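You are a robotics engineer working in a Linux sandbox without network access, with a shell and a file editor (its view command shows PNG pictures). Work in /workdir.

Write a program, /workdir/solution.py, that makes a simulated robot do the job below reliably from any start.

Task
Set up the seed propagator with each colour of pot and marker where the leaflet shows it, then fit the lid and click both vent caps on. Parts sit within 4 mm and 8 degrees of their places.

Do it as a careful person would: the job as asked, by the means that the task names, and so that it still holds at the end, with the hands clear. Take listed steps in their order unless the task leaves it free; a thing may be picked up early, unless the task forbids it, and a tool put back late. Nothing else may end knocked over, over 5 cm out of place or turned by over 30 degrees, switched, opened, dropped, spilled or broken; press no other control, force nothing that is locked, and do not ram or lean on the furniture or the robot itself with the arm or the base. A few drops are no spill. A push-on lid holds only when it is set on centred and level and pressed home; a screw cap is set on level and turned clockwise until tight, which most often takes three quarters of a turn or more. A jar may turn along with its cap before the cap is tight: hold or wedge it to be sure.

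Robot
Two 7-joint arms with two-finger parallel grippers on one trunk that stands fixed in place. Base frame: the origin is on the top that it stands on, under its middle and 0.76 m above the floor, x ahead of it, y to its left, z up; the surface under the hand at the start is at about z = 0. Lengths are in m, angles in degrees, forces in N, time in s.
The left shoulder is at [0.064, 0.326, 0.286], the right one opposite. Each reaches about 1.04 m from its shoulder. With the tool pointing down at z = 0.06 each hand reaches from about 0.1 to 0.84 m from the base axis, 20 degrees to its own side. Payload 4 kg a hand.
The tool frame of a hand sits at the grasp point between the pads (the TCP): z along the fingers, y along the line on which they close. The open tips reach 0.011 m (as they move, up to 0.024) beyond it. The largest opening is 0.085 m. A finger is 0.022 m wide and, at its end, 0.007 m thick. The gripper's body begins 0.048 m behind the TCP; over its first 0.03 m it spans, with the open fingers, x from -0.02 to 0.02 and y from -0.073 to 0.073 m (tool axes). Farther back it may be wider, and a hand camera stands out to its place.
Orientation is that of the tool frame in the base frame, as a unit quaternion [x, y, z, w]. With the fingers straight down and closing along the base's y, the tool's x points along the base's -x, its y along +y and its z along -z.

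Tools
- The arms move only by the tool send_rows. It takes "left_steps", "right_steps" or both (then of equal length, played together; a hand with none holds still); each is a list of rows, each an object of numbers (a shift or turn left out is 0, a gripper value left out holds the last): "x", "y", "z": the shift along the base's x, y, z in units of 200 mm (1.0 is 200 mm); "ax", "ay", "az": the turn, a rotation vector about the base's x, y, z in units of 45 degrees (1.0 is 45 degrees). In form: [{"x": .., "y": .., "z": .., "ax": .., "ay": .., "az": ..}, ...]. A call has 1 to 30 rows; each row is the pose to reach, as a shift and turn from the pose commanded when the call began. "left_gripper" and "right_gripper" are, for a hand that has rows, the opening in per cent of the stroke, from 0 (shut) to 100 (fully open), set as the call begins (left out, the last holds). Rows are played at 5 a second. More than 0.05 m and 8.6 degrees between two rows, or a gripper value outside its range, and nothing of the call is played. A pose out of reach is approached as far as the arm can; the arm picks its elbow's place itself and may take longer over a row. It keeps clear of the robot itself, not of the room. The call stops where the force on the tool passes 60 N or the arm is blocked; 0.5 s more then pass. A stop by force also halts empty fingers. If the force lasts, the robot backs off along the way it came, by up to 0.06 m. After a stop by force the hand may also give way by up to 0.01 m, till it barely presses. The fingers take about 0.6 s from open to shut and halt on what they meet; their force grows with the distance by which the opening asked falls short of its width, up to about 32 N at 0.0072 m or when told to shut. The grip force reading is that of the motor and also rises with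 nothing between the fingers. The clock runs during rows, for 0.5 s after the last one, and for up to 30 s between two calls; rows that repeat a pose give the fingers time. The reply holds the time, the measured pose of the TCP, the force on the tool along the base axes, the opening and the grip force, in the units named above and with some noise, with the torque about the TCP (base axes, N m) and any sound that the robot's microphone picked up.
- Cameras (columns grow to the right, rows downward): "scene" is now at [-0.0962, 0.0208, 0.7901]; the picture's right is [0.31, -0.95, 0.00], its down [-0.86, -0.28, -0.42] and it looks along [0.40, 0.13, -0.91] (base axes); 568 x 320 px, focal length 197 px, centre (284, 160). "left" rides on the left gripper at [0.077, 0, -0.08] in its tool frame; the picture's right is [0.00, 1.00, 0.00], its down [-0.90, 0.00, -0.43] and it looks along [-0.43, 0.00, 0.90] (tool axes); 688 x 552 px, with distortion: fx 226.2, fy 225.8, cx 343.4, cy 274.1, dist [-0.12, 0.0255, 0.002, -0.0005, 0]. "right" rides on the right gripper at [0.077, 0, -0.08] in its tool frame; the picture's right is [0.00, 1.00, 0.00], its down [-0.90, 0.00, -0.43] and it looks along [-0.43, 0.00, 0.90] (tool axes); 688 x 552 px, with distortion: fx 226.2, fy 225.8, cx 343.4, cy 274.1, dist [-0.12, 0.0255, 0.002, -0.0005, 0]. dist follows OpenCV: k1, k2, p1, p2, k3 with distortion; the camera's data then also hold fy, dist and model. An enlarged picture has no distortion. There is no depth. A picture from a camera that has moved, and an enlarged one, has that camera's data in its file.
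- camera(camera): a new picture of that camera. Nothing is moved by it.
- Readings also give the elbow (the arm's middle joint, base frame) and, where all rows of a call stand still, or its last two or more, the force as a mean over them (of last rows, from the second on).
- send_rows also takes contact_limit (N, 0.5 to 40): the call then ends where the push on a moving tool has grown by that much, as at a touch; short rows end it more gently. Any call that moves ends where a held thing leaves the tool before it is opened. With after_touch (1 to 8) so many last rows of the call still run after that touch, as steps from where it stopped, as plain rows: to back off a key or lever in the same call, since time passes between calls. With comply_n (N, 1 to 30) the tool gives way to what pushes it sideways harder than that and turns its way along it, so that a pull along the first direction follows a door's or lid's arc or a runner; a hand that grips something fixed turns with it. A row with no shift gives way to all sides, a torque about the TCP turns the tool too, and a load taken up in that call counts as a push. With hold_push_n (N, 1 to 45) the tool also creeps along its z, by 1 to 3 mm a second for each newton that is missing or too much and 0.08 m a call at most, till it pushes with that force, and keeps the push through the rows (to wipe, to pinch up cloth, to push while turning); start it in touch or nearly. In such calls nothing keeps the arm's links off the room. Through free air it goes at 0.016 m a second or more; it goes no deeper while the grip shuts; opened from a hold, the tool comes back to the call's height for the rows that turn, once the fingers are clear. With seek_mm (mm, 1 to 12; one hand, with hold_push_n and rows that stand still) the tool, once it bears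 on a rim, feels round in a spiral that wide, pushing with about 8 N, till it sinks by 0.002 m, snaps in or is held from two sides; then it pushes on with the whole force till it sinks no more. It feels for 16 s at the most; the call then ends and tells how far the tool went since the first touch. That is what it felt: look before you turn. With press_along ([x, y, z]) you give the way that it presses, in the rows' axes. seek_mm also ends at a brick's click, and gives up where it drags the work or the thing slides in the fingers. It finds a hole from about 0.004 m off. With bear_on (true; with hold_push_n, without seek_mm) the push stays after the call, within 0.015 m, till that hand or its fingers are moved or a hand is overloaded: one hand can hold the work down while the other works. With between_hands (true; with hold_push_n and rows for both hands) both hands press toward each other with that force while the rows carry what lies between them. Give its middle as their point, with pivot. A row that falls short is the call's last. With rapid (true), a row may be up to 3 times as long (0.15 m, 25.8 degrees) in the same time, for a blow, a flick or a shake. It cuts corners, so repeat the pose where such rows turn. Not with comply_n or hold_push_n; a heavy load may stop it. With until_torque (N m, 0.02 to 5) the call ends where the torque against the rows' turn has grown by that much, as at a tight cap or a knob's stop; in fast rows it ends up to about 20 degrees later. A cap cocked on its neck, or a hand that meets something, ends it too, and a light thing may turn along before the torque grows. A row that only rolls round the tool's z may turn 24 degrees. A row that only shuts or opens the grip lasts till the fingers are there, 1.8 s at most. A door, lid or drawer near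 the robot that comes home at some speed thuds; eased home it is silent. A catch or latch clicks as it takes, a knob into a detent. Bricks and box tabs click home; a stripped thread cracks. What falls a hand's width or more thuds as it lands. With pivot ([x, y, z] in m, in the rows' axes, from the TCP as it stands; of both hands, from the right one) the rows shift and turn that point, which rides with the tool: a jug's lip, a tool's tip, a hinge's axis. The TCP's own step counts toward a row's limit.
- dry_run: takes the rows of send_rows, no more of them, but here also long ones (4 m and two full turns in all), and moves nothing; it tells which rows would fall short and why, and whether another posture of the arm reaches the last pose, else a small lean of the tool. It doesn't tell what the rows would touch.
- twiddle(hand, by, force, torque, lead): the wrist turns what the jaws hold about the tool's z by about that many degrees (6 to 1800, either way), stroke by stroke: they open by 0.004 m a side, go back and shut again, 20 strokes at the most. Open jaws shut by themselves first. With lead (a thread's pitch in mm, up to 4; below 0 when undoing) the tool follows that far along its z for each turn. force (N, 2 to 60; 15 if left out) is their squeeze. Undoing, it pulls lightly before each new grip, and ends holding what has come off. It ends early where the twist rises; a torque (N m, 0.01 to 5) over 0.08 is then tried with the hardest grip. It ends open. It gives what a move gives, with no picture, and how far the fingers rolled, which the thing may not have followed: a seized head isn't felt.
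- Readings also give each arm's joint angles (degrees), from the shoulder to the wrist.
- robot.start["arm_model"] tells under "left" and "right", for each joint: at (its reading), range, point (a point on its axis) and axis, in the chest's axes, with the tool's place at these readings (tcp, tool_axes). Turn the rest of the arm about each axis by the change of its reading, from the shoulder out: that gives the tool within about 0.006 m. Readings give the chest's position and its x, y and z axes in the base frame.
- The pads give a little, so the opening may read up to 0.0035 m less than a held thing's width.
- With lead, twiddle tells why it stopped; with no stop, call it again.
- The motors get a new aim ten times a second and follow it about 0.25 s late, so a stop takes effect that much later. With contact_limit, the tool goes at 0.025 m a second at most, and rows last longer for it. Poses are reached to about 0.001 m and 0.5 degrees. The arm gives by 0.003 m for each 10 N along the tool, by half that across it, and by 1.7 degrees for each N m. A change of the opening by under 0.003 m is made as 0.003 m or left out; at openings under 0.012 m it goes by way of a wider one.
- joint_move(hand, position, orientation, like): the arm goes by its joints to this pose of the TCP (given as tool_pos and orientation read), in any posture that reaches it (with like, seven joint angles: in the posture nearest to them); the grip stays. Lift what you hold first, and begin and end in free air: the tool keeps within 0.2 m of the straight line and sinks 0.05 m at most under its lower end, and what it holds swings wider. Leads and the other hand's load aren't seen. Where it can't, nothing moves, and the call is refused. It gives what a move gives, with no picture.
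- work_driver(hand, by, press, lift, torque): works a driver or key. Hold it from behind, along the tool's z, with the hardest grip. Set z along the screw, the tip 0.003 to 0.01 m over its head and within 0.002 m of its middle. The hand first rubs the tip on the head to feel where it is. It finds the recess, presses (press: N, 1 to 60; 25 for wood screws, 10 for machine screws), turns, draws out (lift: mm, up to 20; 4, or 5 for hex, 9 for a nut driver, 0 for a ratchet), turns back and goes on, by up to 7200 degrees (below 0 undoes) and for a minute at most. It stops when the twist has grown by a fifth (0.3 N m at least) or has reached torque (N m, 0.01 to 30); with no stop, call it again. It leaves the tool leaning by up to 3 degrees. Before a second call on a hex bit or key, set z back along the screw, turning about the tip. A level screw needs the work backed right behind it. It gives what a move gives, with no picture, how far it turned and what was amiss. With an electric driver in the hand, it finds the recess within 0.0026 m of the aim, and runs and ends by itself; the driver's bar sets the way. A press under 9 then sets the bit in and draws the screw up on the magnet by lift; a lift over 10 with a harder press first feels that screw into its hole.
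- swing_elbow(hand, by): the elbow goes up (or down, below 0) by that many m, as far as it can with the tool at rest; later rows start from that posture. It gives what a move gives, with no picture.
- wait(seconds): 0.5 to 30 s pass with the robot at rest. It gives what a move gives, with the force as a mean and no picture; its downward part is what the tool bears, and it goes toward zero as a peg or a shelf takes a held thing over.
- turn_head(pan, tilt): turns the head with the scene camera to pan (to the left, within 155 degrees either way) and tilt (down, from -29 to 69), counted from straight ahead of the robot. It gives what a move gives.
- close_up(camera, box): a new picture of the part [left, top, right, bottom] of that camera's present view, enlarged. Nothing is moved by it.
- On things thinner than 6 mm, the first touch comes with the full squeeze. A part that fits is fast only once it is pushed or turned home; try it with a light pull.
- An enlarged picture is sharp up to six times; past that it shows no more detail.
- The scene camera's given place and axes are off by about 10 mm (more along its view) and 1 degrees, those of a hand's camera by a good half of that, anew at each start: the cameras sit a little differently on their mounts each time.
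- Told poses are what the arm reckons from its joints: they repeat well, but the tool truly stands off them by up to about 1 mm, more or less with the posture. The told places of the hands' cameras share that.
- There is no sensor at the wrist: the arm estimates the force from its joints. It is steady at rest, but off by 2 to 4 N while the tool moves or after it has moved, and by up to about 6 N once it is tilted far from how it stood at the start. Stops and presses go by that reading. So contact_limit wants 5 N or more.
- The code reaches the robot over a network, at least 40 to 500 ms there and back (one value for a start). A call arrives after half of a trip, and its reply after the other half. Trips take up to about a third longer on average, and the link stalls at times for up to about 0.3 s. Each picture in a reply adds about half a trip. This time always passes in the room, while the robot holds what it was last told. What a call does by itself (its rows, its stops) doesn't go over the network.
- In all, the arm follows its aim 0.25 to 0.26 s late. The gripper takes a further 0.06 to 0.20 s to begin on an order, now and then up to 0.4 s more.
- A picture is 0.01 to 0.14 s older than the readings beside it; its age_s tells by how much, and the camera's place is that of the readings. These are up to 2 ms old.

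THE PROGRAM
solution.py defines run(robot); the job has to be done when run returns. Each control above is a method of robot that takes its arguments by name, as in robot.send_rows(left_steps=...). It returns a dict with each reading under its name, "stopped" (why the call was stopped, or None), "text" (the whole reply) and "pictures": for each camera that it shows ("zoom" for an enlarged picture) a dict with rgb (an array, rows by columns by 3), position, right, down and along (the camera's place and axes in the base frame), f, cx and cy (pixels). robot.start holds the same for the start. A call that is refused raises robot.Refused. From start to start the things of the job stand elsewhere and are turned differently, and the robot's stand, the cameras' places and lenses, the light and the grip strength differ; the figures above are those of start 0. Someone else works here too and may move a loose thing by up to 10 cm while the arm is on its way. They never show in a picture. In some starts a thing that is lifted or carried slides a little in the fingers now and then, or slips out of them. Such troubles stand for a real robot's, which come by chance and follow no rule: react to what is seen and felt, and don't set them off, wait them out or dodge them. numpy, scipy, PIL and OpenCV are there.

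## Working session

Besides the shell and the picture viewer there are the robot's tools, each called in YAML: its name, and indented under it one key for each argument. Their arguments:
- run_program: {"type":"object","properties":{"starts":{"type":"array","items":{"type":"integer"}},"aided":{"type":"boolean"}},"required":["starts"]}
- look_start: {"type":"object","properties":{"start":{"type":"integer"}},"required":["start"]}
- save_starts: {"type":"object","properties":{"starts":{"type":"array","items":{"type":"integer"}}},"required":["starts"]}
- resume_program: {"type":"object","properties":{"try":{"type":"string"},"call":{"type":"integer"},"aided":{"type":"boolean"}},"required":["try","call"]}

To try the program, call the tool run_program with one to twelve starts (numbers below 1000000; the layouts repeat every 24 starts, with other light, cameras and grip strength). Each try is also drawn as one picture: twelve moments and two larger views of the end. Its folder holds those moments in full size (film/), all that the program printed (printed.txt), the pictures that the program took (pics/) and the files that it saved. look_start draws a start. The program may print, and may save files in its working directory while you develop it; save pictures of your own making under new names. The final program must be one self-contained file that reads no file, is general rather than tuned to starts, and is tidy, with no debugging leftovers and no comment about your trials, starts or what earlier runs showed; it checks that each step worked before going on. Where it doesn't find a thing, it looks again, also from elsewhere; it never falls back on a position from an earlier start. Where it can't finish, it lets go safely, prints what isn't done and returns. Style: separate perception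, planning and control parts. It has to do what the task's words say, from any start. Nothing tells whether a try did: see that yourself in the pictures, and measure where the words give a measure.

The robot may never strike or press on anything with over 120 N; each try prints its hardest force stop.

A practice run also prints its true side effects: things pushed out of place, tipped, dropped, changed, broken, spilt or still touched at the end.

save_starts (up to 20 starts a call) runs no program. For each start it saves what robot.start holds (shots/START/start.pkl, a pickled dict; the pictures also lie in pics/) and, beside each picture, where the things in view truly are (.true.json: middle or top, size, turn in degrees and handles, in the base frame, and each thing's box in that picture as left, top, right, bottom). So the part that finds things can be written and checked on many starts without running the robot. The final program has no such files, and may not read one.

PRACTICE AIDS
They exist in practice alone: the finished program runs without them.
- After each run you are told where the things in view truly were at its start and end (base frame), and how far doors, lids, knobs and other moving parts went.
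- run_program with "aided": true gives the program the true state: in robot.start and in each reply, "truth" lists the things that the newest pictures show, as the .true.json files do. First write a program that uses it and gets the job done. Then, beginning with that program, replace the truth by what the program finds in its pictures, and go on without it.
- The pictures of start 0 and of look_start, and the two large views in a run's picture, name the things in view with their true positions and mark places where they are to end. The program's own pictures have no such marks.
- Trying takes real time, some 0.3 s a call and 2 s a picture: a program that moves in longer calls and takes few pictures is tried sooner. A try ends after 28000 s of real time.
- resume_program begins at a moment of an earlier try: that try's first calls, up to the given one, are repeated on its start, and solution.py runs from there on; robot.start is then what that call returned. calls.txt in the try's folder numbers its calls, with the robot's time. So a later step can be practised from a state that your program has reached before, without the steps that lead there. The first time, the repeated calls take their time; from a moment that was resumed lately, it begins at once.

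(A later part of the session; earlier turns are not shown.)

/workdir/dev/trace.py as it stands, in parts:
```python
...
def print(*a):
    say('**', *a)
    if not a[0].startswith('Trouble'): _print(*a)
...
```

View /tmp/a.png

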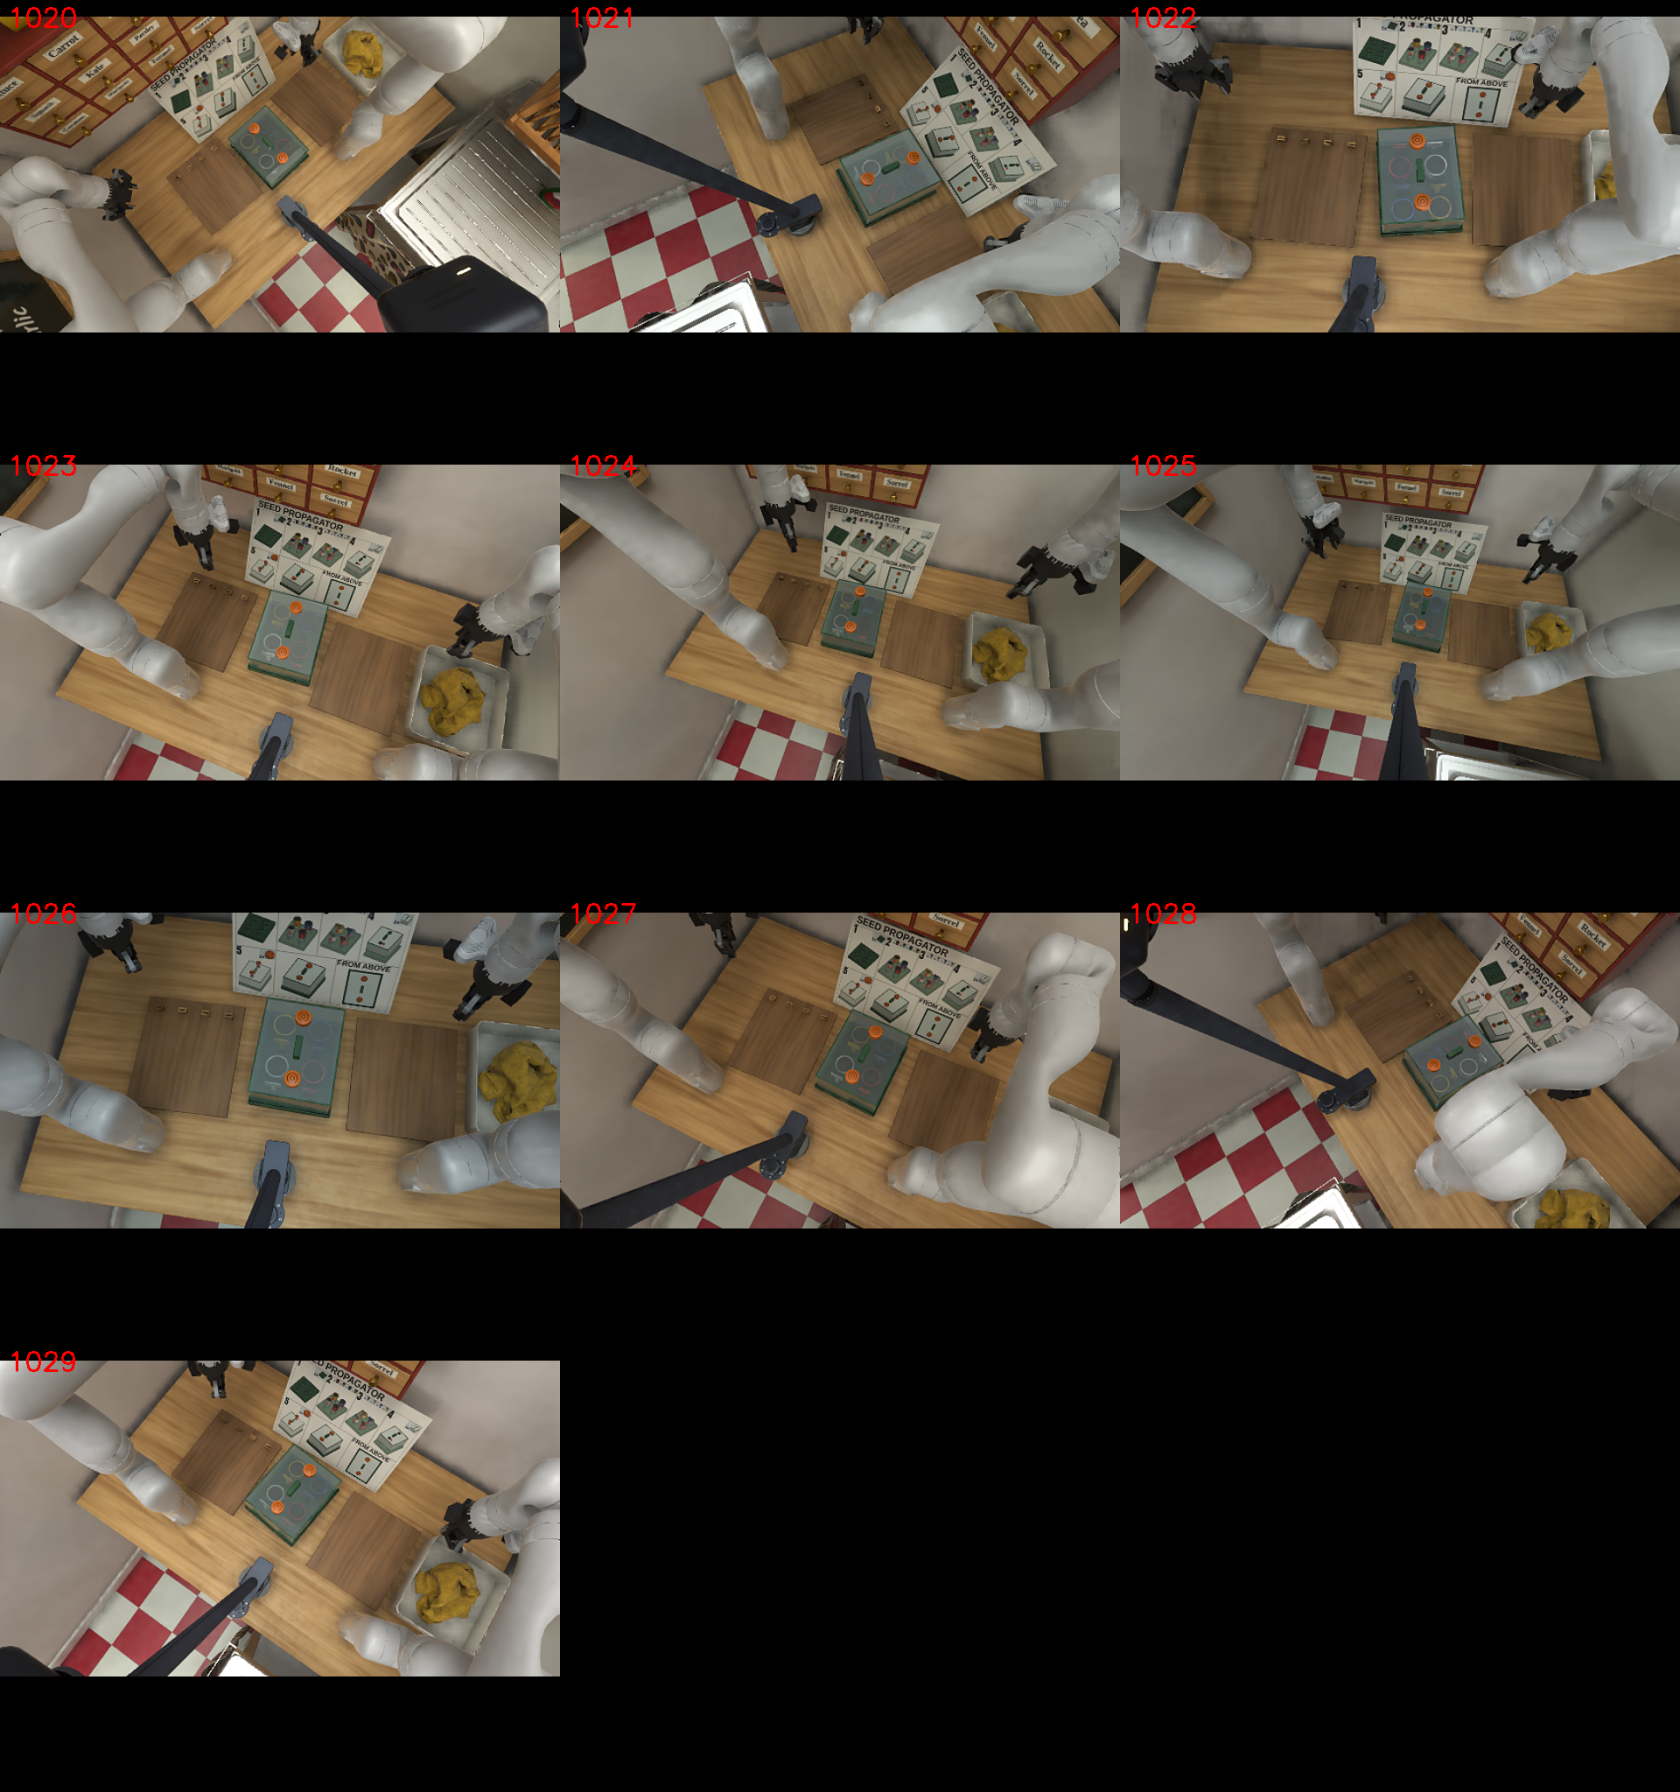

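View /workdir/runs/025_start1028/film.png

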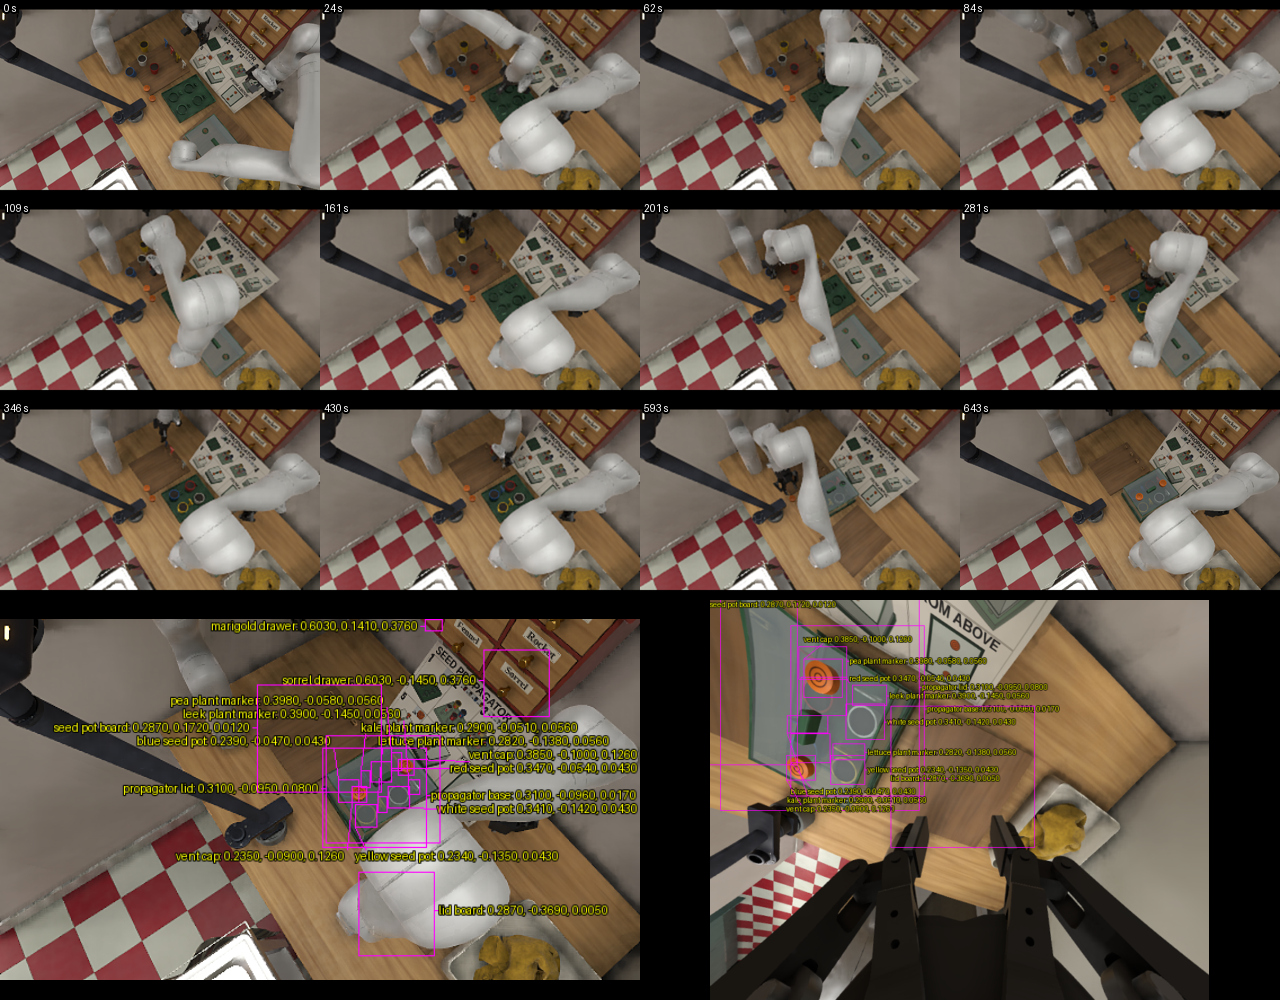

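```bash
cd /workdir && cmp solution.py dev/final_025.py && echo identical && python3 -c "import ast;ast.parse(open('solution.py').read());print('parses')" && wc -l solution.py && grep -nE "open\(|truth|pickle|imwrite|\.save\(|np\.load" solution.py; grep -nE "^(import|from) " solution.py
```

```text
identical
parses
2377 solution.py
6:import contextlib
7:import itertools
8:from collections import defaultdict, namedtuple
9:from functools import cached_property, lru_cache
11:import cv2
12:import numpy as np
13:from scipy.optimize import least_squares
14:from scipy.spatial.transform import Rotation
```

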